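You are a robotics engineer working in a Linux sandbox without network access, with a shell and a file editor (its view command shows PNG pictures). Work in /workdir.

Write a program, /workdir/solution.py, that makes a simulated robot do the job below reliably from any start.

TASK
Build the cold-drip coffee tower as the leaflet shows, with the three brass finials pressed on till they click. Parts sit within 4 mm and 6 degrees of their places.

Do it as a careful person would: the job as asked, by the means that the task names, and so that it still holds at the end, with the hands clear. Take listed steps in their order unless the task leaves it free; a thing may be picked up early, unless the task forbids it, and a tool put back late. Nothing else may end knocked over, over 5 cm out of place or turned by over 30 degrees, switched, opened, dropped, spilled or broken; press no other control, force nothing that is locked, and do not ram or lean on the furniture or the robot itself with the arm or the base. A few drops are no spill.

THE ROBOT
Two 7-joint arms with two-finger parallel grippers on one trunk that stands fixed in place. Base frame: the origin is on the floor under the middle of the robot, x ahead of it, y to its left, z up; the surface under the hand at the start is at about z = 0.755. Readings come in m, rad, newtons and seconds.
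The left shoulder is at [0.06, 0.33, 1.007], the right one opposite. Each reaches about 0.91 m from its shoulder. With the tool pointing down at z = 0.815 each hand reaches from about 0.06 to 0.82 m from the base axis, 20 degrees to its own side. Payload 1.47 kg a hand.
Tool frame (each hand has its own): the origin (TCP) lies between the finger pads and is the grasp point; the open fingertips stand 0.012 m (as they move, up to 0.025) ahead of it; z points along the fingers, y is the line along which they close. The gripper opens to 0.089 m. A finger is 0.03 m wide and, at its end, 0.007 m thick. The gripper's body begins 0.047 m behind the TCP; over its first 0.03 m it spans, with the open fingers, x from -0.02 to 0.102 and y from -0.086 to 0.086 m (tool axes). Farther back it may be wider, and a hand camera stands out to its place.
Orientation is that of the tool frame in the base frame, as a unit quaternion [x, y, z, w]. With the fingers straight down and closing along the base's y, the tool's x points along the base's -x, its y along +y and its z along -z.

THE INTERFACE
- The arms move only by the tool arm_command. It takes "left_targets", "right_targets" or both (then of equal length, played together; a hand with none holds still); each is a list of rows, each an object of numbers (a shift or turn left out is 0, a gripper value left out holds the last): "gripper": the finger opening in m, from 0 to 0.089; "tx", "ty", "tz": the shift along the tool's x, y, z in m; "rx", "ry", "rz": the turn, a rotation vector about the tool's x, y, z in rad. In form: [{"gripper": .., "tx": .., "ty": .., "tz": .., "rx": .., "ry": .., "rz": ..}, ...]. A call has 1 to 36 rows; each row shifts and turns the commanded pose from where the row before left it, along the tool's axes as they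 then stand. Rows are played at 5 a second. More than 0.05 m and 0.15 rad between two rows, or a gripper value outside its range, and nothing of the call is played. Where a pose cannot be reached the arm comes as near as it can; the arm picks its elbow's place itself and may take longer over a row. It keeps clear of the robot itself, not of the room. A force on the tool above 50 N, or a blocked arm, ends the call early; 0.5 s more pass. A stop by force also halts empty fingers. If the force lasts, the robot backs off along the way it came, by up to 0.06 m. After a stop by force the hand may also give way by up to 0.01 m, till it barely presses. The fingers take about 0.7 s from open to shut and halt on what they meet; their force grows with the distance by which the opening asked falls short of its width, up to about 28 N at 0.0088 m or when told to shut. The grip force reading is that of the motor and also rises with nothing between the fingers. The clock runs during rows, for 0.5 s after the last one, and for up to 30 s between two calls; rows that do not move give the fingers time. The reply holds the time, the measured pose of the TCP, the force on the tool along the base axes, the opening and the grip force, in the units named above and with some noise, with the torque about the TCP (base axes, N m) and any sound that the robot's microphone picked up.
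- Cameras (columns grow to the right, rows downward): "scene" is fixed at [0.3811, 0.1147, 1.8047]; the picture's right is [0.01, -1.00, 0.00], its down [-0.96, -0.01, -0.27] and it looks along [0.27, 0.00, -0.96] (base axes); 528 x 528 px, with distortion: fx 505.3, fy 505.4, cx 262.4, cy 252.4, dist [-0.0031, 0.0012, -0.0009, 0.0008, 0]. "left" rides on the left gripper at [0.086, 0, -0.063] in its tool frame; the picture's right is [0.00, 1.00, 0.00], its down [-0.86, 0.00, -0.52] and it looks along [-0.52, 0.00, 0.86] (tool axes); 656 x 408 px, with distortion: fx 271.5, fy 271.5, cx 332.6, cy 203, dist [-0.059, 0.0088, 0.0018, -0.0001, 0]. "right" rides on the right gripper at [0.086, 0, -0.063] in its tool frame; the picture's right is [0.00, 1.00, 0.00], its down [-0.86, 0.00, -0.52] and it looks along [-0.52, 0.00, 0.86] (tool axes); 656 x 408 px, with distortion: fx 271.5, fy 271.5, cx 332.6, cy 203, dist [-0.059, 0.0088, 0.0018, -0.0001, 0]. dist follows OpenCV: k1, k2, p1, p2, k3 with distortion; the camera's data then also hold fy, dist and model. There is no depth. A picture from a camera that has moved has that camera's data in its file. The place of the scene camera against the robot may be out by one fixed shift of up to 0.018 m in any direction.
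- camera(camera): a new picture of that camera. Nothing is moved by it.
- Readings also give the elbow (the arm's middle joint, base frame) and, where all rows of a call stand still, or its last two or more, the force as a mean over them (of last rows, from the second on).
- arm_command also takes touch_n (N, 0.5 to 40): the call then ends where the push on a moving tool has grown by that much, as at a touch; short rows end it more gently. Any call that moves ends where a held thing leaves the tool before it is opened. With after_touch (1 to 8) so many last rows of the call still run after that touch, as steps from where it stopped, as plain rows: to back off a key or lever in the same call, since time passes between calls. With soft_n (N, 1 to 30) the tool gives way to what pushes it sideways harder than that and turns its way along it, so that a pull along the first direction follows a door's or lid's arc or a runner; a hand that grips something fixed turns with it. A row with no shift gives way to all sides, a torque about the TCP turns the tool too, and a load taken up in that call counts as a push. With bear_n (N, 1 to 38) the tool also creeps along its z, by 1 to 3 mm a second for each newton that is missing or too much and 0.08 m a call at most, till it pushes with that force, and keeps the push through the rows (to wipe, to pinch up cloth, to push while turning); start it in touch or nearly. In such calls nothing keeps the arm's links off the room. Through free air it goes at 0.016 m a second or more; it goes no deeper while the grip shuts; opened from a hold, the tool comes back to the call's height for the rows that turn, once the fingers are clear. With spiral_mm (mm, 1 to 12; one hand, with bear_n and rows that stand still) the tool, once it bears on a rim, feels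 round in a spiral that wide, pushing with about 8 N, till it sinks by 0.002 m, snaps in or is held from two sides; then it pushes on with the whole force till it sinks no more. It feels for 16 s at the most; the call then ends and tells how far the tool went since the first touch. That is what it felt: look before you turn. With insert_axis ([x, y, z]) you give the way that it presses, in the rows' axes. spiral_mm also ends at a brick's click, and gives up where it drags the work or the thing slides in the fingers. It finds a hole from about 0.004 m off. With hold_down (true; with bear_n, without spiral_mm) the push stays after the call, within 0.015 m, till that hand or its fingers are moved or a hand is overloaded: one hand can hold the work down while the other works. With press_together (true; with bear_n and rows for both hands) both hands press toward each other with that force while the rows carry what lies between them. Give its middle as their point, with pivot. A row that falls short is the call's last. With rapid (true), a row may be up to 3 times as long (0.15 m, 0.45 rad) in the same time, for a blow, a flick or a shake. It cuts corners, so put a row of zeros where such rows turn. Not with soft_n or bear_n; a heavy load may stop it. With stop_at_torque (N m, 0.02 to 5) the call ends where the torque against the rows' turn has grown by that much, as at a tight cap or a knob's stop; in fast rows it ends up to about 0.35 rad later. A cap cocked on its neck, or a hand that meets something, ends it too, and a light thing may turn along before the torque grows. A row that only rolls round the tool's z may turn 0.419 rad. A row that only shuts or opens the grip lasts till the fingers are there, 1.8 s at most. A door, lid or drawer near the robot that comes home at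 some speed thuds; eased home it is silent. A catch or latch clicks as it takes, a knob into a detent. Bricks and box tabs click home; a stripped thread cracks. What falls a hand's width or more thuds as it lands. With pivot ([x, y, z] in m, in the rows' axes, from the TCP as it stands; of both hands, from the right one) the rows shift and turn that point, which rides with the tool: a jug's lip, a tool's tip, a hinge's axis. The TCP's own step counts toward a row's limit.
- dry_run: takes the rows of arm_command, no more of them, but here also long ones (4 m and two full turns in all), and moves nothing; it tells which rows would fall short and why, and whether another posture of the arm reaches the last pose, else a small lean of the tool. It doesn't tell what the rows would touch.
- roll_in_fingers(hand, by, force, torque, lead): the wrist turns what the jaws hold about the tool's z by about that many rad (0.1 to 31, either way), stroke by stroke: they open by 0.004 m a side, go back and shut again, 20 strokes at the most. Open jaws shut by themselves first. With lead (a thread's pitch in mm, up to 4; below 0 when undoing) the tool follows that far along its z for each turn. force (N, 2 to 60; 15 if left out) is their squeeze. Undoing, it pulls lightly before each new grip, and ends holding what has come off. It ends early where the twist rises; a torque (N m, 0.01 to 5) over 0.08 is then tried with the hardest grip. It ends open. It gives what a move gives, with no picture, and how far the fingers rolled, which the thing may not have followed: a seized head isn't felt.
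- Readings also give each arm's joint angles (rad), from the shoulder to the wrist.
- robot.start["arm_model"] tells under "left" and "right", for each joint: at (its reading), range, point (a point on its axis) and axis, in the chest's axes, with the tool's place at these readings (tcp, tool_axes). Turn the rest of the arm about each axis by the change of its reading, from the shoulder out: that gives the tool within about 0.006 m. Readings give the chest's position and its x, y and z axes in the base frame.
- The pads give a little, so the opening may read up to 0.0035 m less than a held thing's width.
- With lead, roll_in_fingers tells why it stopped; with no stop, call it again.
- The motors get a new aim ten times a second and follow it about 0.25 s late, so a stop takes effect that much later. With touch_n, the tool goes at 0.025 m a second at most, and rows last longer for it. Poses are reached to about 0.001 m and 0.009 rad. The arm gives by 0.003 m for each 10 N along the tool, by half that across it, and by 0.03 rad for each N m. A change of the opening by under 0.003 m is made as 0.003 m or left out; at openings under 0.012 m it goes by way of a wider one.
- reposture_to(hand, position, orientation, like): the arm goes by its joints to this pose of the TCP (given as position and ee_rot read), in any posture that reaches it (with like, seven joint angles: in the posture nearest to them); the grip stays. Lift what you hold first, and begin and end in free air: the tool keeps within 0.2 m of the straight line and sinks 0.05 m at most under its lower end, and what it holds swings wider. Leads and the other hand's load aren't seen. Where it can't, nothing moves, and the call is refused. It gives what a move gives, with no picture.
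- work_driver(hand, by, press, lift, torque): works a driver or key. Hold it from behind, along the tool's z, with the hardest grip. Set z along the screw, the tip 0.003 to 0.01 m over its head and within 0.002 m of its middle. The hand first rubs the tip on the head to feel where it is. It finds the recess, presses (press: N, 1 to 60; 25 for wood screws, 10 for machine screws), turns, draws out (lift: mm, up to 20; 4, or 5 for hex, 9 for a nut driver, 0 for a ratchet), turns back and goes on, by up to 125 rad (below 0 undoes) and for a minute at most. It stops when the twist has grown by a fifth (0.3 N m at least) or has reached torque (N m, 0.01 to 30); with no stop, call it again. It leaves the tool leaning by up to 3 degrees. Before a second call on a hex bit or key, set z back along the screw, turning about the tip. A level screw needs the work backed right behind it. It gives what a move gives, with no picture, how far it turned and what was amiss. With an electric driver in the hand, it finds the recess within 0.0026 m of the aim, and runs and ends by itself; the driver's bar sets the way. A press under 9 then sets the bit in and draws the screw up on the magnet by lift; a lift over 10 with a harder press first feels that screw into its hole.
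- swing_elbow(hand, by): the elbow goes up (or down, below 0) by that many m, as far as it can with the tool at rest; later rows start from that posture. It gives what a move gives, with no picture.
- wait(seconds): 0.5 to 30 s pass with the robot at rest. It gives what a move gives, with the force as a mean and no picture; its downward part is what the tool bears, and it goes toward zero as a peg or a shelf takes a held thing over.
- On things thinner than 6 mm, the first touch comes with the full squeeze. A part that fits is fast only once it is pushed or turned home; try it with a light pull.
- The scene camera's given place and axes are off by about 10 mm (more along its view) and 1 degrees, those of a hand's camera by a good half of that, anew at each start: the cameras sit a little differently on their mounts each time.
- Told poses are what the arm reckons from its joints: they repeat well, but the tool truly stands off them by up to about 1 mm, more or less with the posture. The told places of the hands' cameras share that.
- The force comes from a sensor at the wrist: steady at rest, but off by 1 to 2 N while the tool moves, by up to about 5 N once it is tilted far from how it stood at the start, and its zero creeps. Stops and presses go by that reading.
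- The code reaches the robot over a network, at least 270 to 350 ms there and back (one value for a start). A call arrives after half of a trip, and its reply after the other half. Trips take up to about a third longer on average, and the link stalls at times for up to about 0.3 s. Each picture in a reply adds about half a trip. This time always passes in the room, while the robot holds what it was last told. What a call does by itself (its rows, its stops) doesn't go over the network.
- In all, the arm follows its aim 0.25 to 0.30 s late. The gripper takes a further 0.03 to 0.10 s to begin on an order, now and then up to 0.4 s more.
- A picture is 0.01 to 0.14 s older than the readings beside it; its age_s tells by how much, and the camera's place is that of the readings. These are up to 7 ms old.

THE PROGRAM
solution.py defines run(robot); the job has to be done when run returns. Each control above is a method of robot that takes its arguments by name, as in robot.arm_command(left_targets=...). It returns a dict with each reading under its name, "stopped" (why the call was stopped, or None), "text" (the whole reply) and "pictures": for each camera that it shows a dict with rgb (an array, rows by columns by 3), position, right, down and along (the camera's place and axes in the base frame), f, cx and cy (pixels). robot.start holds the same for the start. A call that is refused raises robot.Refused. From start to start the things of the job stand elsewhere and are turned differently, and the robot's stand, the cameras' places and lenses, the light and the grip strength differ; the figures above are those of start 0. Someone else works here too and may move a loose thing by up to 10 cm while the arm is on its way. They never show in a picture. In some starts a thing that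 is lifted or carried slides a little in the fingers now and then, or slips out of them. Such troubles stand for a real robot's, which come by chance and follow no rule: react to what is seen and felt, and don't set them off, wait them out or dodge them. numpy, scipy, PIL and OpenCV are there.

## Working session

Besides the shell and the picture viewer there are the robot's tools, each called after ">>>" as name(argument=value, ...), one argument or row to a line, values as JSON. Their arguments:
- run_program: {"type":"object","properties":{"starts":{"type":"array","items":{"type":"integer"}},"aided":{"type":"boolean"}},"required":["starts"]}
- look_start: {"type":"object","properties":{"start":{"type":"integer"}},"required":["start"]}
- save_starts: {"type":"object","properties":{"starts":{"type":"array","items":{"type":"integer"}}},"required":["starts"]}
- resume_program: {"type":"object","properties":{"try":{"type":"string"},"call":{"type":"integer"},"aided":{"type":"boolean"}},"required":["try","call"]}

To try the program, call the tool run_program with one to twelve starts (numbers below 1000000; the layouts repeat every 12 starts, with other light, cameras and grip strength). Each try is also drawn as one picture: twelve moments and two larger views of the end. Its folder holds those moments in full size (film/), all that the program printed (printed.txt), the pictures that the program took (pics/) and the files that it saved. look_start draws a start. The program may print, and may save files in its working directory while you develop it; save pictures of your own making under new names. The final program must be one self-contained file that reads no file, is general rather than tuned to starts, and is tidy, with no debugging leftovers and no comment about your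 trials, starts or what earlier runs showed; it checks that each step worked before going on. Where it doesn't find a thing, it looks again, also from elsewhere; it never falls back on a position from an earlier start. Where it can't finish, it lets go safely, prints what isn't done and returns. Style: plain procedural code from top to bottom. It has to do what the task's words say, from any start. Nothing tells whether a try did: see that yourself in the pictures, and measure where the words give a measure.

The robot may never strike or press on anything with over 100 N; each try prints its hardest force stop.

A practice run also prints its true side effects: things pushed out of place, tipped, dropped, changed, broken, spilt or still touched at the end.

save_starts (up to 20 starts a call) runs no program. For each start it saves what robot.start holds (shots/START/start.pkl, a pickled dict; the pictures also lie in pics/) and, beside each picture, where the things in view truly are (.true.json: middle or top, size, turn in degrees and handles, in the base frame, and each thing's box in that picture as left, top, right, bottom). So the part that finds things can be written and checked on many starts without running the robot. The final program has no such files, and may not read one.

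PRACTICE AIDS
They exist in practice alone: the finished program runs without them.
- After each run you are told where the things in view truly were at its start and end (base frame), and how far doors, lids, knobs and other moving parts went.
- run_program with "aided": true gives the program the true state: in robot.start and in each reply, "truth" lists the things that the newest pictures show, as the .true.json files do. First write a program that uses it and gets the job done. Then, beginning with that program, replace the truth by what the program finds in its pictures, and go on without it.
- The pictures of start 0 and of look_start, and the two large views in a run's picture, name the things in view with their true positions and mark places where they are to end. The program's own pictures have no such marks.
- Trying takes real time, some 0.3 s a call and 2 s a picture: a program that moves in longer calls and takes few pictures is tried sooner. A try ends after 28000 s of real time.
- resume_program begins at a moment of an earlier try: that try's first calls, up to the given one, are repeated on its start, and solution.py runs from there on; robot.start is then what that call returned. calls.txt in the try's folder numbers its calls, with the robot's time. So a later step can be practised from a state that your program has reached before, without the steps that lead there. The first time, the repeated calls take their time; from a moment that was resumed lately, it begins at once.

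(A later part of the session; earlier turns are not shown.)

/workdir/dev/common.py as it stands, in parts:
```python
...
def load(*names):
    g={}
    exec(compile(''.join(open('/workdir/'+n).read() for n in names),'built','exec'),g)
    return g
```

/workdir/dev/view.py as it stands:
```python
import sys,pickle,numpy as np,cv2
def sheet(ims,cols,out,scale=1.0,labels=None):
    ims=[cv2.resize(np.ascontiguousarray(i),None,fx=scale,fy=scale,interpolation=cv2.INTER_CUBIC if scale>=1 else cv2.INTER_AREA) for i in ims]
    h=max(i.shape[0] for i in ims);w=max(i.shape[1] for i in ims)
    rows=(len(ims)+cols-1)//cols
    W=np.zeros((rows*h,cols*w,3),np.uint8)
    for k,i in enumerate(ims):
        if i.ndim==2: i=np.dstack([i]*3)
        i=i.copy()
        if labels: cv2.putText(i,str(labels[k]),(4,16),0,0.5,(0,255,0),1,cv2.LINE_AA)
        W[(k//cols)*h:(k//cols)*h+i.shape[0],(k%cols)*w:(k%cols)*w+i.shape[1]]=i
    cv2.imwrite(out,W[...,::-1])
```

```bash
cd /workdir; sed -e 's/{"left joints.*//; s/{"right joints.*//; s/{.stopped.: "stopped in row \([0-9]*\).*/STOP \1/' runs/005_start2/printed.txt | cut -c1-230
```

```text
   4.0 repost    left  [0.4501 0.4498 1.0503] err [ 0.1 -0.2  0.3] [-0.002 -0.001 -0.002] F [-0.2, 0.6, 0.0] M [-0.08, -0.02, -0.03] w 0.0887 0.1 q [-0.3, -0.55, -0.05, 2.46, 0.16, 0.83, -0.44] {}
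   9.0 repost    right [ 0.4503 -0.4495  1.0505] err [0.3 0.5 0.5] [ 0.002 -0.003  0.002] F [-0.1, -0.1, -0.1] M [0.02, -0.01, 0.01] w 0.0887 0.1 q [-0.31, -0.55, -0.04, 2.45, 0.17, 0.84, -0.44] {}
== 1 carafe right cost 0.05 tilt 12 headings 52 32 [ 0.66 -0.2   0.76] [0.606 0.007 0.779]
  14.9 above     right [ 0.6595 -0.2019  0.879 ] err [ 0.4 -0.7 -1. ] [-0.004 -0.001  0.001] F [-0.3, -0.1, -0.2] M [0.02, -0.03, 0.01] w 0.076 0.1 q [0.04, 0.46, 0.15, 1.74, 0.1, 0.79, -0.8] 
   truth (array([ 0.66 , -0.2  ,  0.801]), 0) 0.0
  19.4 down      right [ 0.6596 -0.2013  0.8095] err [ 0.5 -0.1 -0.5] [-0.001 -0.002 -0.001] F [-0.2, -0.3, 0.1] M [0.06, -0.02, 0.01] w 0.076 0.1 q [0.04, 0.57, 0.15, 1.78, 0.1, 0.64, -0.82] 
  21.5 shut      right [ 0.6597 -0.2015  0.8097] err [ 0.6 -0.3 -0.3] [-0.004 -0.001  0.001] F [0.1, -0.5, 0.2] M [0.01, -0.04, 0.03] w 0.0555 25.0 q [0.04, 0.57, 0.15, 1.78, 0.1, 0.64, -0.82] 
  23.3 lifted    right [ 0.6597 -0.2013  0.8346]  F [0.0, -0.5, -1.0] M [0.08, 0.0, 0.01] w 0.0555 25.2 q [0.04, 0.53, 0.15, 1.77, 0.1, 0.69, -0.81] 
  27.1 hover     right [0.6048 0.006  0.8454] err [ 0.1 -0.2 -0.6] [-0.001  0.002 -0.005] F [-0.2, -0.1, -1.2] M [0.03, -0.03, 0.01] w 0.0555 24.4 q [0.49, 0.56, 0.07, 1.7, -0.06, 0.68, 0.03] 
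   truth (array([-0.001,  0.   ,  0.017]), 0)
  30.1 touch     right [0.6052 0.0059 0.8289] err [ 0.5 -0.3 -0.1] [-0.001  0.002 -0.005] F [-0.2, -0.2, 0.3] M [0.03, -0.03, 0.02] w 0.0555 25.1 q [0.49, 0.59, 0.07, 1.7, -0.06, 0.64, 0.03] STOP 8
   truth (array([-0.001,  0.   ,  0.   ]), 0)
  32.0 open      right [0.6052 0.0059 0.8289] err [ 0.5 -0.3 -0.1] [-0.001  0.002 -0.005] F [-0.1, -0.2, 0.0] M [0.04, -0.01, 0.02] w 0.0648 0.0 q [0.49, 0.59, 0.07, 1.7, -0.06, 0.64, 0.03] 
  34.4 up        right [0.6047 0.0061 0.9053] err [-0.5  0.2 -0.6] [-0.002 -0.    -0.   ] F [-0.3, -0.3, -0.3] M [0.06, -0.04, 0.01] w 0.0648 0.2 q [0.49, 0.48, 0.08, 1.64, -0.05, 0.81, 0.03] 
   truth (array([-0.001,  0.   ,  0.   ]), 0)
== 2 dark post left cost 0.03 tilt 12 headings -29 -28 [0.629 0.244 0.76 ] [0.671  0.0059 0.779 ]
  39.5 park      right [ 0.4476 -0.4495  1.0502] err [-2.4  0.5  0.2] [-0.003 -0.001  0.005] F [0.2, -0.3, -0.5] M [0.06, 0.0, 0.04] w 0.0648 0.1 q [0.02, -0.6, -0.32, 2.47, -0.08, 0.83, -0.25] 
  42.8 above     left  [0.6272 0.2449 0.9246] err [-0.1 -0.  -0.6] [-0.002  0.002  0.003] F [0.1, 0.3, 0.1] M [-0.05, 0.02, -0.01] w 0.042 0.0 q [-0.04, 0.25, 0.18, 1.91, 0.04, 0.78, -0.4] 
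   truth (array([0.629, 0.244, 0.822]), 0) 0.0
  47.3 down      left  [0.6273 0.2451 0.8543] err [ 0.   0.2 -0.9] [-0.003  0.     0.003] F [0.0, 0.0, -0.1] M [0.0, -0.01, 0.01] w 0.042 0.1 q [-0.04, 0.36, 0.17, 1.98, 0.03, 0.61, -0.4] 
  49.2 shut      left  [0.6274 0.2451 0.8545] err [ 0.1  0.2 -0.7] [-0.002  0.002  0.003] F [0.0, 0.2, 0.0] M [0.0, 0.0, 0.0] w 0.022 24.4 q [-0.04, 0.36, 0.17, 1.98, 0.03, 0.61, -0.4] 
  51.0 lifted    left  [0.6275 0.2451 0.8797]  F [0.0, 0.2, -0.7] M [-0.03, 0.0, -0.01] w 0.022 24.0 q [-0.04, 0.32, 0.18, 1.96, 0.04, 0.67, -0.4] 
  56.2 hover     left  [0.6699 0.0072 0.9013] err [ 0.6  0.4 -0.9] [ 0.001  0.003 -0.   ] F [0.1, 0.0, -0.5] M [-0.01, 0.01, 0.0] w 0.022 24.3 q [0.33, 0.67, 0.22, 1.35, -0.17, 0.92, 0.09] 
   truth (array([0.0010099 , 0.00013441, 0.028     ]), 0)
  59.8 touch     left  [0.6698 0.0065 0.8739] err [ 0.5 -0.3 -0.3] [-0.001  0.003 -0.   ] F [-0.7, -0.9, -0.2] M [-0.05, 0.0, 0.01] w 0.022 24.5 q [0.34, 0.7, 0.21, 1.39, -0.18, 0.86, 0.1] STOP 11
   truth (array([0.0010099 , 0.00013441, 0.        ]), 1)
  61.7 open      left  [0.6701 0.0069 0.8739] err [ 0.8  0.1 -0.3] [ 0.001  0.001 -0.   ] F [-0.1, 0.0, -0.3] M [-0.01, -0.02, 0.01] w 0.0307 0.1 q [0.33, 0.7, 0.21, 1.39, -0.18, 0.86, 0.1] 
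  64.1 up        left  [0.6711 0.0065 0.9501] err [ 1.  -0.4  0.2] [ 0.004 -0.005  0.   ] F [0.2, 0.1, -0.2] M [-0.02, 0.03, 0.0] w 0.0307 0.0 q [0.34, 0.65, 0.22, 1.25, -0.16, 1.05, 0.08] 
   truth (array([-0.0009901 ,  0.00013441,  0.        ]), 0)
== 3 dark post left cost 0.02 tilt 6 headings 0 -37 [0.635 0.334 0.76 ] [0.5745 0.0639 0.779 ]
  68.8 above     left  [0.6344 0.3348 0.9246] err [0.2 0.8 0.6] [-0.    -0.003 -0.001] F [-0.1, 0.0, -0.1] M [0.0, -0.02, 0.0] w 0.0415 0.1 q [-0.04, 0.31, 0.03, 1.8, -0.01, 0.93, 0.01] 
   truth (array([0.635, 0.334, 0.822]), 0) 0.0
  73.4 down      left  [0.634  0.3342 0.8532] err [-0.2  0.2 -0.8] [-0.    -0.003 -0.001] F [0.1, 0.1, 0.0] M [-0.02, 0.03, 0.0] w 0.0415 0.0 q [-0.04, 0.4, 0.03, 1.88, -0.02, 0.76, 0.01] 
  75.5 shut      left  [0.6341 0.3343 0.8533] err [-0.1  0.3 -0.7] [ 0.002 -0.003 -0.001] F [0.2, 0.2, 0.0] M [-0.01, 0.03, 0.0] w 0.022 24.8 q [-0.04, 0.4, 0.03, 1.88, -0.02, 0.76, 0.01] 
  77.4 lifted    left  [0.6344 0.3341 0.8789]  F [0.2, -0.2, -0.6] M [0.02, 0.02, 0.01] w 0.022 24.2 q [-0.04, 0.36, 0.03, 1.86, -0.02, 0.82, 0.01] 
  81.4 hover     left  [0.5738 0.0641 0.8996] err [-0.  -0.3 -1.4] [0.003 0.004 0.001] F [0.3, -0.1, -0.5] M [0.0, 0.05, 0.01] w 0.022 24.8 q [0.24, 0.36, 0.27, 1.82, -0.1, 0.87, -0.11] 
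   truth (array([-0.00048737,  0.00014972,  0.027     ]), 0)
  85.0 touch     left  [0.5745 0.0636 0.8722] err [ 0.7 -0.8 -0.8] [ 0.005 -0.003  0.001] F [0.6, -0.4, 0.4] M [-0.06, 0.04, 0.01] w 0.022 25.1 q [0.24, 0.4, 0.26, 1.83, -0.12, 0.82, -0.1] STOP 11
   truth (array([0.00051263, 0.00014972, 0.        ]), 1)
  86.9 open      left  [0.5738 0.0645 0.8726] err [-0.   0.1 -0.4] [ 0.005 -0.003  0.001] F [0.2, 0.2, -0.2] M [-0.03, 0.03, 0.0] w 0.0305 0.1 q [0.24, 0.4, 0.26, 1.84, -0.12, 0.82, -0.1] 
  89.3 up        left  [0.5731 0.0651 0.9489] err [-0.7  0.6  0.3] [-0.002 -0.002  0.   ] F [0.3, 0.0, -0.2] M [0.0, 0.04, 0.0] w 0.0305 0.0 q [0.23, 0.31, 0.28, 1.73, -0.08, 1.01, -0.13] 
   truth (array([ 0.00151263, -0.00085028,  0.        ]), 0)
== 4 dark post left cost 0.09 tilt 12 headings 1 -6 [0.641 0.439 0.76 ] [ 0.5725 -0.0487  0.779 ]
  94.3 above     left  [0.6387 0.4395 0.9245] err [-0.3  0.5 -0.7] [ 0.001 -0.005 -0.001] F [0.3, 0.4, -0.2] M [-0.07, 0.04, -0.01] w 0.0415 0.1 q [-0.17, 0.3, -0.03, 1.85, 0.07, 0.8, -0.23] 
   truth (array([0.641, 0.439, 0.822]), 0) 0.0
  98.8 down      left  [0.6393 0.4396 0.8542] err [ 0.3  0.6 -1. ] [-0.001 -0.005 -0.001] F [0.3, 0.3, 0.0] M [-0.05, 0.05, 0.0] w 0.0415 0.1 q [-0.17, 0.4, -0.02, 1.92, 0.08, 0.62, -0.24] 
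 100.8 shut      left  [0.6394 0.4396 0.8545] err [ 0.4  0.6 -0.7] [-0.001 -0.005 -0.001] F [0.4, 0.4, 0.1] M [-0.05, 0.06, -0.01] w 0.022 25.3 q [-0.17, 0.4, -0.02, 1.92, 0.08, 0.62, -0.24] 
 102.6 lifted    left  [0.6387 0.4395 0.8792]  F [0.2, 0.3, -0.7] M [-0.05, 0.03, 0.0] w 0.022 25.1 q [-0.17, 0.36, -0.03, 1.9, 0.08, 0.68, -0.24] 
 109.9 hover     left  [ 0.5707 -0.048   0.9027] err [0.1 0.5 0.5] [-0.004  0.001  0.001] F [0.0, 0.1, -0.3] M [-0.02, 0.01, 0.01] w 0.022 25.5 q [0.4, 0.51, 0.33, 1.62, -0.35, 0.88, 0.76] 
   truth (array([-0.00052253,  0.00071587,  0.029     ]), 1)
 113.8 touch     left  [ 0.5711 -0.0478  0.8733] err [ 0.5  0.7 -0.9] [-0.002  0.003  0.002] F [0.8, 0.7, 0.2] M [0.04, -0.04, 0.0] w 0.022 25.1 q [0.41, 0.55, 0.31, 1.65, -0.38, 0.82, 0.79] STOP 12
   truth (array([0.00047747, 0.00071587, 0.        ]), 1)
 115.7 open      left  [ 0.5707 -0.0483  0.8732] err [ 0.1  0.2 -1. ] [-0.002  0.003  0.002] F [0.3, 0.2, -0.1] M [-0.04, 0.04, 0.01] w 0.0305 0.0 q [0.41, 0.55, 0.31, 1.65, -0.37, 0.82, 0.79] 
 118.1 up        left  [ 0.5704 -0.0485  0.9493] err [-0.3 -0.2  0.1] [-0.002 -0.    -0.   ] F [0.3, 0.1, -0.4] M [-0.02, 0.03, 0.0] w 0.0305 0.0 q [0.4, 0.46, 0.34, 1.55, -0.32, 0.99, 0.73] 
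   truth (array([0.00047747, 0.00071587, 0.        ]), 0)
== 5 bracket left cost 1.47 tilt 24 headings -123 -61 [0.5441 0.2584 0.76  ] [0.606 0.007 0.879]
 124.3 above     left  [0.5678 0.2964 0.8607] err [-1.4 -0.6  0.5] [-0.003 -0.001 -0.006] F [0.4, -0.8, -0.5] M [0.09, 0.06, -0.05] w 0.0395 0.1 q [-0.07, 0.44, 0.0, 1.77, 0.35, 1.22, -2.38] 
   truth (array([0.553, 0.272, 0.765]), 0) 0.0
 129.0 down      left  [0.5682 0.2961 0.7903] err [-1.  -0.9  0.1] [-0.003 -0.001 -0.006] F [0.4, -0.7, 0.3] M [0.12, 0.05, -0.04] w 0.0395 0.0 q [-0.08, 0.55, 0.02, 1.81, 0.37, 1.07, -2.43] 
 131.1 shut      left  [0.5682 0.2961 0.7904] err [-1.  -0.9  0.2] [-0.003 -0.001 -0.006] F [0.3, -0.8, 0.3] M [0.12, 0.04, -0.06] w 0.0213 28.3 q [-0.08, 0.55, 0.02, 1.81, 0.37, 1.07, -2.43] 
 132.9 lifted    left  [0.5681 0.296  0.8155]  F [0.3, -0.6, -0.5] M [0.09, 0.04, -0.04] w 0.0213 28.5 q [-0.08, 0.51, 0.02, 1.8, 0.36, 1.12, -2.41] 
 139.2 hover     left  [0.583  0.047  0.9453] err [-0.7 -0.3  0.1] [-0.002 -0.001  0.001] F [0.1, -0.1, -0.4] M [0.02, 0.02, 0.01] w 0.0213 27.8 q [0.3, 0.23, 0.14, 1.95, 0.35, 0.66, -0.87] 
   truth (array([-0.00112184,  0.00078743,  0.036     ]), 0)
 143.4 touch     left  [0.5838 0.0464 0.9095] err [ 0.1 -0.9  0.3] [ 0.    -0.001  0.004] F [0.3, -0.3, 0.1] M [0.03, -0.02, 0.02] w 0.0208 28.2 q [0.3, 0.28, 0.16, 1.99, 0.37, 0.56, -0.91] STOP 14
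   truth (array([-0.00012184,  0.00078743,  0.        ]), 0)
 145.3 open      left  [0.5827 0.0472 0.9093] err [-1.  -0.1  0.1] [ 0.002  0.001 -0.001] F [0.1, -0.2, -0.2] M [0.01, 0.0, 0.01] w 0.0288 0.0 q [0.3, 0.28, 0.16, 1.99, 0.38, 0.56, -0.91] 
 146.9 up        left  [0.5818 0.0479 0.9375] err [-0.9  0.7 -0.3] [0.001 0.    0.001] F [0.0, -0.1, -0.1] M [0.01, 0.0, 0.01] w 0.0288 0.1 q [0.3, 0.23, 0.15, 1.97, 0.35, 0.63, -0.88] 
   truth (array([-0.00012184,  0.00078743,  0.        ]), 0)
== 6 chamber right cost 0.05 tilt 12 headings -36 32 [ 0.66 -0.29  0.76] [0.606 0.007 0.879]
 152.6 park      left  [0.447  0.4499 1.0492] err [-3.  -0.1 -0.8] [ 0.001 -0.001 -0.004] F [0.2, 0.5, -0.3] M [-0.08, 0.01, -0.02] w 0.0288 0.0 q [-0.21, -0.57, -0.14, 2.47, 0.09, 0.83, -0.38] 
 155.9 above     right [ 0.6579 -0.2893  0.8838] err [-1.  -0.1 -0.8] [-0.    -0.003  0.002] F [0.0, -0.1, -0.2] M [0.02, -0.02, 0.01] w 0.072 0.0 q [0.11, 0.41, -0.0, 1.79, -0.19, 0.8, 0.87] 
   truth (array([ 0.66 , -0.29 ,  0.794]), 0) 0.0
 160.4 down      right [ 0.6578 -0.2898  0.8146] err [-1.1 -0.6 -0. ] [ 0.001 -0.001  0.001] F [0.2, -0.3, 0.1] M [0.05, 0.0, 0.0] w 0.072 0.0 q [0.12, 0.52, -0.02, 1.84, -0.22, 0.64, 0.9] 
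 162.4 shut      right [ 0.6579 -0.2897  0.8148] err [-1.  -0.5  0.2] [-0.002 -0.002  0.   ] F [0.2, -0.1, 0.1] M [0.03, 0.0, 0.0] w 0.0515 25.9 q [0.12, 0.52, -0.02, 1.84, -0.22, 0.64, 0.9] 
 164.2 lifted    right [ 0.6581 -0.2898  0.8394]  F [0.0, -0.4, -1.1] M [0.05, -0.02, 0.01] w 0.0515 25.4 q [0.12, 0.48, -0.02, 1.83, -0.21, 0.69, 0.89] 
 170.2 hover     right [0.6045 0.0056 0.956 ] err [-0.3 -0.7  0.4] [-0.001  0.005  0.005] F [-0.4, -0.3, -0.7] M [0.05, -0.05, 0.02] w 0.0515 25.9 q [0.3, 0.44, 0.31, 1.57, -0.17, 0.94, 0.1] 
   truth (array([0.   , 0.001, 0.022]), 0)
 173.8 touch     right [0.605  0.0062 0.9317] err [ 0.2 -0.1 -1.9] [-0.003 -0.002  0.005] F [-0.6, -0.4, 0.4] M [0.06, -0.05, 0.03] w 0.0515 26.1 q [0.3, 0.47, 0.3, 1.59, -0.18, 0.89, 0.12] STOP 10
   truth (array([ 0.001,  0.002, -0.002]), 0)
 175.7 open      right [0.6051 0.0063 0.9317] err [ 0.3  0.  -1.9] [-0.003 -0.002  0.005] F [-0.3, -0.2, 0.1] M [0.06, -0.05, 0.03] w 0.0612 0.1 q [0.3, 0.47, 0.3, 1.59, -0.18, 0.89, 0.12] 
 177.7 up        right [0.6055 0.0061 0.9897] err [ 0.4 -0.2  0. ] [-0.002 -0.    -0.   ] F [-0.5, -0.4, -0.1] M [0.07, -0.07, 0.03] w 0.0612 0.0 q [0.31, 0.43, 0.31, 1.48, -0.16, 1.04, 0.1] 
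   truth (array([ 0.001,  0.002, -0.002]), 0)
== 7 filter right cost 1.56 tilt 30 headings -35 62 [ 0.525 -0.205  0.76 ] [0.606 0.007 0.891]
 184.2 above     right [ 0.5223 -0.2026  0.9082] err [ 1.  -0.2 -0.6] [ 0.004 -0.001 -0.003] F [-0.1, -0.4, 0.0] M [0.05, -0.04, 0.03] w 0.032 0.1 q [0.04, -0.04, 0.36, 2.36, -0.74, 0.65, 1.57] 
   truth (array([ 0.525, -0.205,  0.793]), 0) 0.0
 188.7 down      right [ 0.5228 -0.2021  0.8387] err [ 1.5  0.3 -0.1] [ 0.003 -0.    -0.004] F [-0.3, -0.6, -0.2] M [0.09, -0.07, 0.06] w 0.032 0.0 q [0.05, 0.14, 0.33, 2.37, -1.01, 0.56, 1.83] 
 190.7 shut      right [ 0.5227 -0.2022  0.8387] err [ 1.4  0.2 -0.1] [ 0.003 -0.    -0.004] F [-0.2, -0.6, -0.1] M [0.07, -0.06, 0.05] w 0.0127 26.6 q [0.05, 0.14, 0.33, 2.37, -1.01, 0.56, 1.83] 
 192.6 lifted    right [ 0.5214 -0.2024  0.8635]  F [-0.1, -0.2, -0.6] M [0.03, -0.06, 0.02] w 0.0127 26.4 q [0.04, 0.07, 0.34, 2.38, -0.91, 0.59, 1.74] 
 200.2 hover     right [0.6047 0.0022 1.0377] err [ 0.8 -0.8 -0.1] [0.001 0.003 0.003] F [-0.7, -0.4, -0.3] M [0.11, -0.08, 0.03] w 0.0127 26.5 q [0.25, 0.24, 0.24, 1.72, 0.34, 0.78, -0.79] 
   truth (array([0.001, 0.   , 0.068]), 1)
 206.6 touch     right [0.6043 0.0017 0.9714] err [ 0.4 -1.3  1.6] [0.001 0.003 0.003] F [-0.5, -0.3, 0.2] M [0.1, -0.09, 0.03] w 0.0127 27.2 q [0.25, 0.3, 0.26, 1.84, 0.38, 0.61, -0.86] STOP 25
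   truth (array([0.   , 0.   , 0.002]), 0)
 208.4 open      right [0.6043 0.0017 0.9714] err [ 0.4 -1.3  1.6] [0.001 0.003 0.003] F [-0.7, -0.4, -0.1] M [0.1, -0.08, 0.03] w 0.0215 0.1 q [0.25, 0.3, 0.26, 1.83, 0.38, 0.61, -0.86] 
 210.3 up        right [0.6044 0.0011 1.0071] err [ 0.1 -0.6 -0.3] [0.002 0.    0.001] F [-0.7, -0.5, -0.1] M [0.11, -0.07, 0.02] w 0.0215 0.1 q [0.25, 0.26, 0.25, 1.78, 0.35, 0.7, -0.82] 
   truth (array([0.   , 0.   , 0.002]), 0)
== 8 pale post left cost 0.06 tilt 18 headings -52 -28 [0.676 0.197 0.76 ] [0.671  0.0059 0.889 ]
 215.2 park      right [ 0.451  -0.4511  1.0512] err [ 1.  -1.1  1.2] [-0.002  0.005 -0.   ] F [-0.5, -0.4, -0.3] M [0.07, -0.09, 0.05] w 0.0215 0.0 q [-0.26, -0.56, -0.09, 2.46, 0.13, 0.82, -0.42] 
 218.9 above     left  [0.6723 0.1998 0.9178] err [-1.7  0.2 -0.3] [-0.002  0.    -0.005] F [0.1, -0.1, -0.3] M [-0.01, 0.01, 0.01] w 0.042 0.1 q [0.14, 0.41, 0.02, 1.72, 0.29, 0.81, -0.94] 
   truth (array([0.676, 0.197, 0.818]), 0) 0.0
 223.3 down      left  [0.6733 0.1993 0.8477] err [-0.7 -0.3 -0.4] [-0.002  0.    -0.005] F [-0.2, 0.1, -0.1] M [-0.02, -0.02, 0.02] w 0.042 0.0 q [0.12, 0.52, 0.04, 1.78, 0.33, 0.65, -0.99] 
 225.4 shut      left  [0.6732 0.1992 0.8476] err [-0.8 -0.4 -0.5] [ 0.007  0.    -0.002] F [0.0, 0.1, -0.1] M [-0.06, 0.01, 0.0] w 0.022 24.3 q [0.13, 0.51, 0.04, 1.78, 0.32, 0.64, -0.99] 
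 227.2 lifted    left  [0.6731 0.199  0.8728]  F [0.0, 0.0, -0.8] M [-0.02, -0.02, 0.01] w 0.022 24.0 q [0.13, 0.47, 0.03, 1.77, 0.3, 0.69, -0.96] 
 231.9 hover     left  [0.6672 0.0071 1.003 ] err [-0.9 -0.3 -0.1] [-0.003  0.001  0.005] F [0.2, 0.2, -0.6] M [-0.05, 0.02, -0.01] w 0.022 24.4 q [0.5, 0.51, -0.02, 1.35, 0.01, 0.97, -0.01] 
   truth (array([-0.0009901 ,  0.00013441,  0.027     ]), 0)
 235.6 touch     left  [0.6667 0.0077 0.976 ] err [-1.4  0.3 -1.1] [-0.003  0.001  0.005] F [0.1, 0.0, 0.4] M [-0.05, -0.01, 0.01] w 0.022 24.0 q [0.5, 0.52, -0.01, 1.42, 0.01, 0.89, -0.01] STOP 11
   truth (array([-0.0009901 ,  0.00013441,  0.        ]), 0)
 237.4 open      left  [0.6667 0.0077 0.976 ] err [-1.4  0.3 -1.1] [-0.003  0.001  0.005] F [0.0, 0.3, 0.0] M [-0.05, 0.0, 0.0] w 0.0307 0.1 q [0.5, 0.52, -0.01, 1.41, 0.01, 0.89, -0.01] 
 239.9 up        left  [0.6665 0.0077 1.0513] err [-0.2  0.  -0.7] [-0.001  0.    -0.   ] F [-0.1, 0.3, 0.0] M [-0.06, -0.01, -0.01] w 0.0307 0.0 q [0.49, 0.51, -0.01, 1.22, 0.01, 1.1, -0.01] 
   truth (array([-0.0009901 ,  0.00013441,  0.        ]), 0)
== 9 pale post left cost 0.00 tilt 12 headings -4 -27 [0.681 0.287 0.76 ] [0.5745 0.0639 0.889 ]
 245.0 above     left  [0.6776 0.2869 0.9173] err [-1.5 -0.2  0.1] [ 0.002  0.001 -0.005] F [0.1, 0.2, -0.4] M [-0.04, 0.0, 0.0] w 0.0415 0.1 q [0.2, 0.4, -0.16, 1.73, 0.08, 0.81, -0.05] 
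   truth (array([0.681, 0.287, 0.818]), 0) 0.0
 249.7 down      left  [0.679  0.287  0.8469] err [-0.1 -0.1 -0.3] [ 0.002  0.001 -0.005] F [-0.2, 0.4, -0.2] M [-0.07, -0.03, 0.0] w 0.0415 0.0 q [0.19, 0.5, -0.14, 1.79, 0.1, 0.64, -0.06] 
 251.8 shut      left  [0.679 0.287 0.847] err [-0.1 -0.1 -0.2] [ 0.002  0.001 -0.005] F [-0.1, 0.4, 0.0] M [-0.06, -0.03, 0.0] w 0.022 25.3 q [0.19, 0.5, -0.14, 1.79, 0.1, 0.64, -0.06] 
 253.6 lifted    left  [0.6786 0.2871 0.8725]  F [0.1, 0.4, -0.7] M [-0.08, 0.01, -0.01] w 0.022 25.6 q [0.2, 0.46, -0.14, 1.77, 0.09, 0.7, -0.06] 
 258.8 hover     left  [0.573  0.0649 1.0018] err [ 0.2  0.2 -0.4] [-0.    -0.001 -0.005] F [0.0, 0.0, -0.2] M [-0.01, 0.01, 0.0] w 0.022 25.5 q [0.43, 0.19, 0.05, 1.77, -0.01, 0.98, 0.01] 
   truth (array([0.00051263, 0.00014972, 0.026     ]), 1)
 262.6 touch     left  [0.5733 0.0646 0.9759] err [ 0.5 -0.1 -0.3] [ 0.002  0.    -0.002] F [0.3, -0.1, 0.3] M [-0.04, -0.03, 0.0] w 0.022 25.3 q [0.43, 0.2, 0.05, 1.82, -0.01, 0.9, 0.01] STOP 11
   truth (array([0.00051263, 0.00014972, 0.        ]), 1)
 264.4 open      left  [0.5732 0.0646 0.9759] err [ 0.4 -0.1 -0.3] [ 0.     0.001 -0.004] F [0.0, 0.1, -0.2] M [-0.04, 0.0, 0.01] w 0.0307 0.1 q [0.43, 0.2, 0.05, 1.82, -0.01, 0.9, 0.01] 
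 266.9 up        left  [0.5726 0.0649 1.0516] err [-0.6  0.3 -0.3] [-0.001  0.    -0.   ] F [0.1, 0.0, -0.3] M [-0.02, 0.02, 0.01] w 0.0307 0.0 q [0.43, 0.17, 0.05, 1.65, -0.01, 1.11, 0.01] 
   truth (array([ 0.00051263, -0.00085028,  0.        ]), 0)
== 10 pale post left cost 0.00 tilt 12 headings 5 -36 [0.687 0.384 0.76 ] [ 0.5725 -0.0487  0.889 ]
 272.9 above     left  [0.685  0.3837 0.917 ] err [-0.1 -0.1 -0.2] [-0.001  0.001  0.001] F [0.2, 0.2, -0.3] M [-0.05, 0.02, 0.0] w 0.0415 0.0 q [0.08, 0.43, -0.2, 1.69, 0.11, 0.82, -0.07] 
   truth (array([0.687, 0.384, 0.818]), 0) 0.0
 277.4 down      left  [0.6856 0.3836 0.8467] err [ 0.5 -0.2 -0.5] [-0.001  0.001  0.001] F [0.1, 0.0, -0.1] M [-0.01, 0.02, 0.02] w 0.0415 0.1 q [0.07, 0.53, -0.18, 1.75, 0.14, 0.66, -0.09] 
 279.5 shut      left  [0.6857 0.3836 0.847 ] err [ 0.6 -0.2 -0.2] [-0.001  0.001  0.001] F [0.1, -0.2, 0.0] M [-0.02, 0.03, 0.01] w 0.0215 24.7 q [0.07, 0.53, -0.18, 1.75, 0.14, 0.66, -0.09] 
 281.3 lifted    left  [0.6855 0.3838 0.8727]  F [0.0, 0.3, -0.6] M [-0.07, 0.0, -0.01] w 0.0215 24.9 q [0.07, 0.49, -0.18, 1.74, 0.13, 0.72, -0.08] 
 289.8 hover     left  [ 0.5705 -0.0478  1.0009] err [-0.5 -0.2 -1.3] [0.002 0.001 0.   ] F [0.1, 0.0, -0.5] M [-0.02, 0.01, 0.01] w 0.0215 24.1 q [0.53, 0.39, 0.13, 1.49, -0.06, 1.05, 0.04] 
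   truth (array([-0.00152253,  0.00071587,  0.025     ]), 0)
 293.5 touch     left  [ 0.5712 -0.0477  0.9758] err [ 0.2 -0.1 -0.4] [0.001 0.005 0.   ] F [0.2, 0.3, 0.3] M [-0.07, -0.01, 0.0] w 0.0215 24.3 q [0.53, 0.4, 0.13, 1.55, -0.06, 0.98, 0.04] STOP 11
   truth (array([-0.00052253,  0.00071587,  0.        ]), 0)
 295.3 open      left  [ 0.5707 -0.0469  0.9758] err [-0.3  0.7 -0.4] [ 0.002 -0.003  0.002] F [0.3, 0.2, -0.2] M [-0.05, 0.04, 0.0] w 0.0305 0.1 q [0.53, 0.4, 0.13, 1.54, -0.07, 0.99, 0.04] 
 297.8 up        left  [ 0.5708 -0.0465  1.052 ] err [0.1 0.4 0.2] [-0.002 -0.007 -0.002] F [0.0, -0.1, -0.5] M [0.0, -0.01, 0.01] w 0.0305 0.0 q [0.53, 0.4, 0.13, 1.34, -0.06, 1.21, 0.03] 
   truth (array([-0.00052253,  0.00071587,  0.        ]), 0)
== 11 bracket left cost 0.65 tilt 30 headings 57 -61 [0.5198 0.3919 0.76  ] [0.606 0.007 0.981]
 304.2 above     left  [0.4946 0.353  0.8609] err [0.1 0.  0.4] [ 0.005 -0.002  0.009] F [0.1, 0.7, -0.3] M [-0.09, 0.01, -0.01] w 0.0395 0.0 q [-0.07, -0.04, 0.15, 2.5, -0.87, 0.61, 1.79] 
   truth (array([0.536, 0.391, 0.765]), 0) 0.0
 308.9 down      left  [0.4947 0.3536 0.792 ] err [0.2 0.6 1.5] [-0.002 -0.004  0.004] F [0.2, 0.7, -0.3] M [-0.1, 0.01, 0.0] w 0.0395 0.0 q [-0.07, 0.16, 0.12, 2.48, -1.16, 0.5, 2.08] 
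 311.2 shut      left  [0.4947 0.3536 0.792 ] err [0.2 0.6 1.5] [ 0.002 -0.003 -0.004] F [0.3, 0.7, -0.2] M [-0.1, 0.03, 0.0] w 0.0092 0.0 q [-0.07, 0.16, 0.12, 2.48, -1.16, 0.51, 2.09] 
 313.0 lifted    left  [0.4941 0.3536 0.8171]  F [0.2, 0.7, -0.4] M [-0.09, 0.02, -0.01] w 0.0088 0.1 q [-0.07, 0.08, 0.13, 2.5, -1.05, 0.54, 1.98] 
 322.6 hover     left  [0.5834 0.0473 1.0482] err [-0.1 -0.2  0.7] [-0.002 -0.006 -0.   ] F [0.0, 0.4, 0.0] M [-0.06, 0.01, 0.0] w 0.0088 0.1 q [0.58, 0.1, -0.18, 1.85, 0.46, 0.83, -0.91] 
   truth (array([ 0.00087816, -0.00021257, -0.102     ]), 0)
LOST
```

View /workdir/runs/005_start2/film.png

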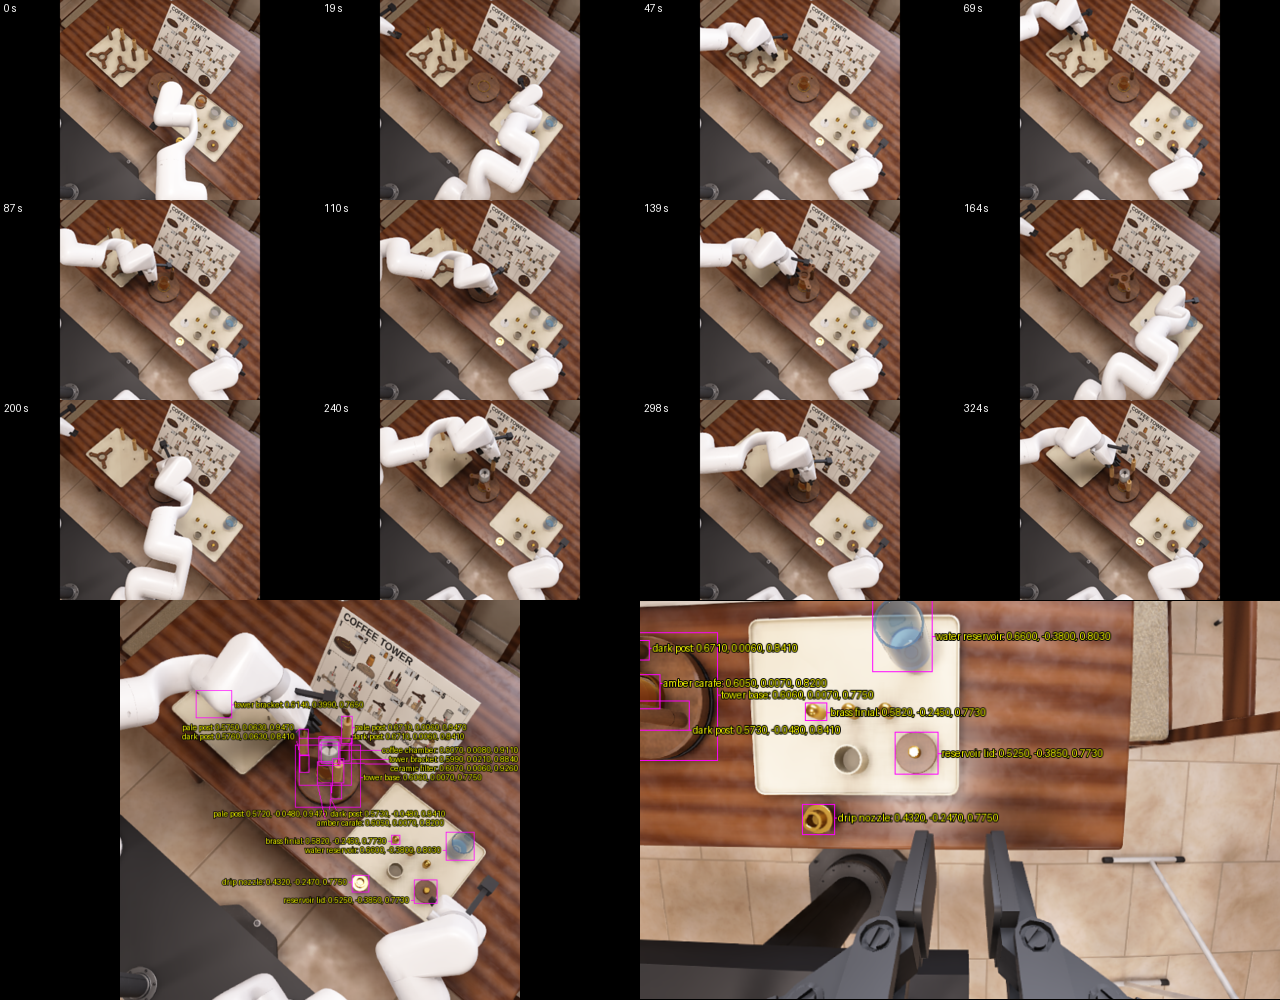

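```bash
cd /workdir; cat > dev/show.py <<'E'
import sys; sys.path.insert(0,'dev')
import pickle
from view import sheet
P=pickle.load(open('runs/%s/pics.pkl'%sys.argv[1],'rb'))
cols=int(sys.argv[2]); scale=float(sys.argv[3]); tags=sys.argv[4:]
sel=[p for t in tags for p in P if p['tag']==t]
sheet([p['pic']['rgb'] for p in sel],cols,'v/a.png',scale,[p['cam']+' '+p['tag'] for p in sel])
E
python dev/show.py 005_start2 3 0.9 "11 above" "11 down" "11 lifted" "5 above" "5 down" "5 hover" "2 above" "2 down" "2 hover" "8 hover" "6 above" "6 hover"
```

```text
(no output)
```

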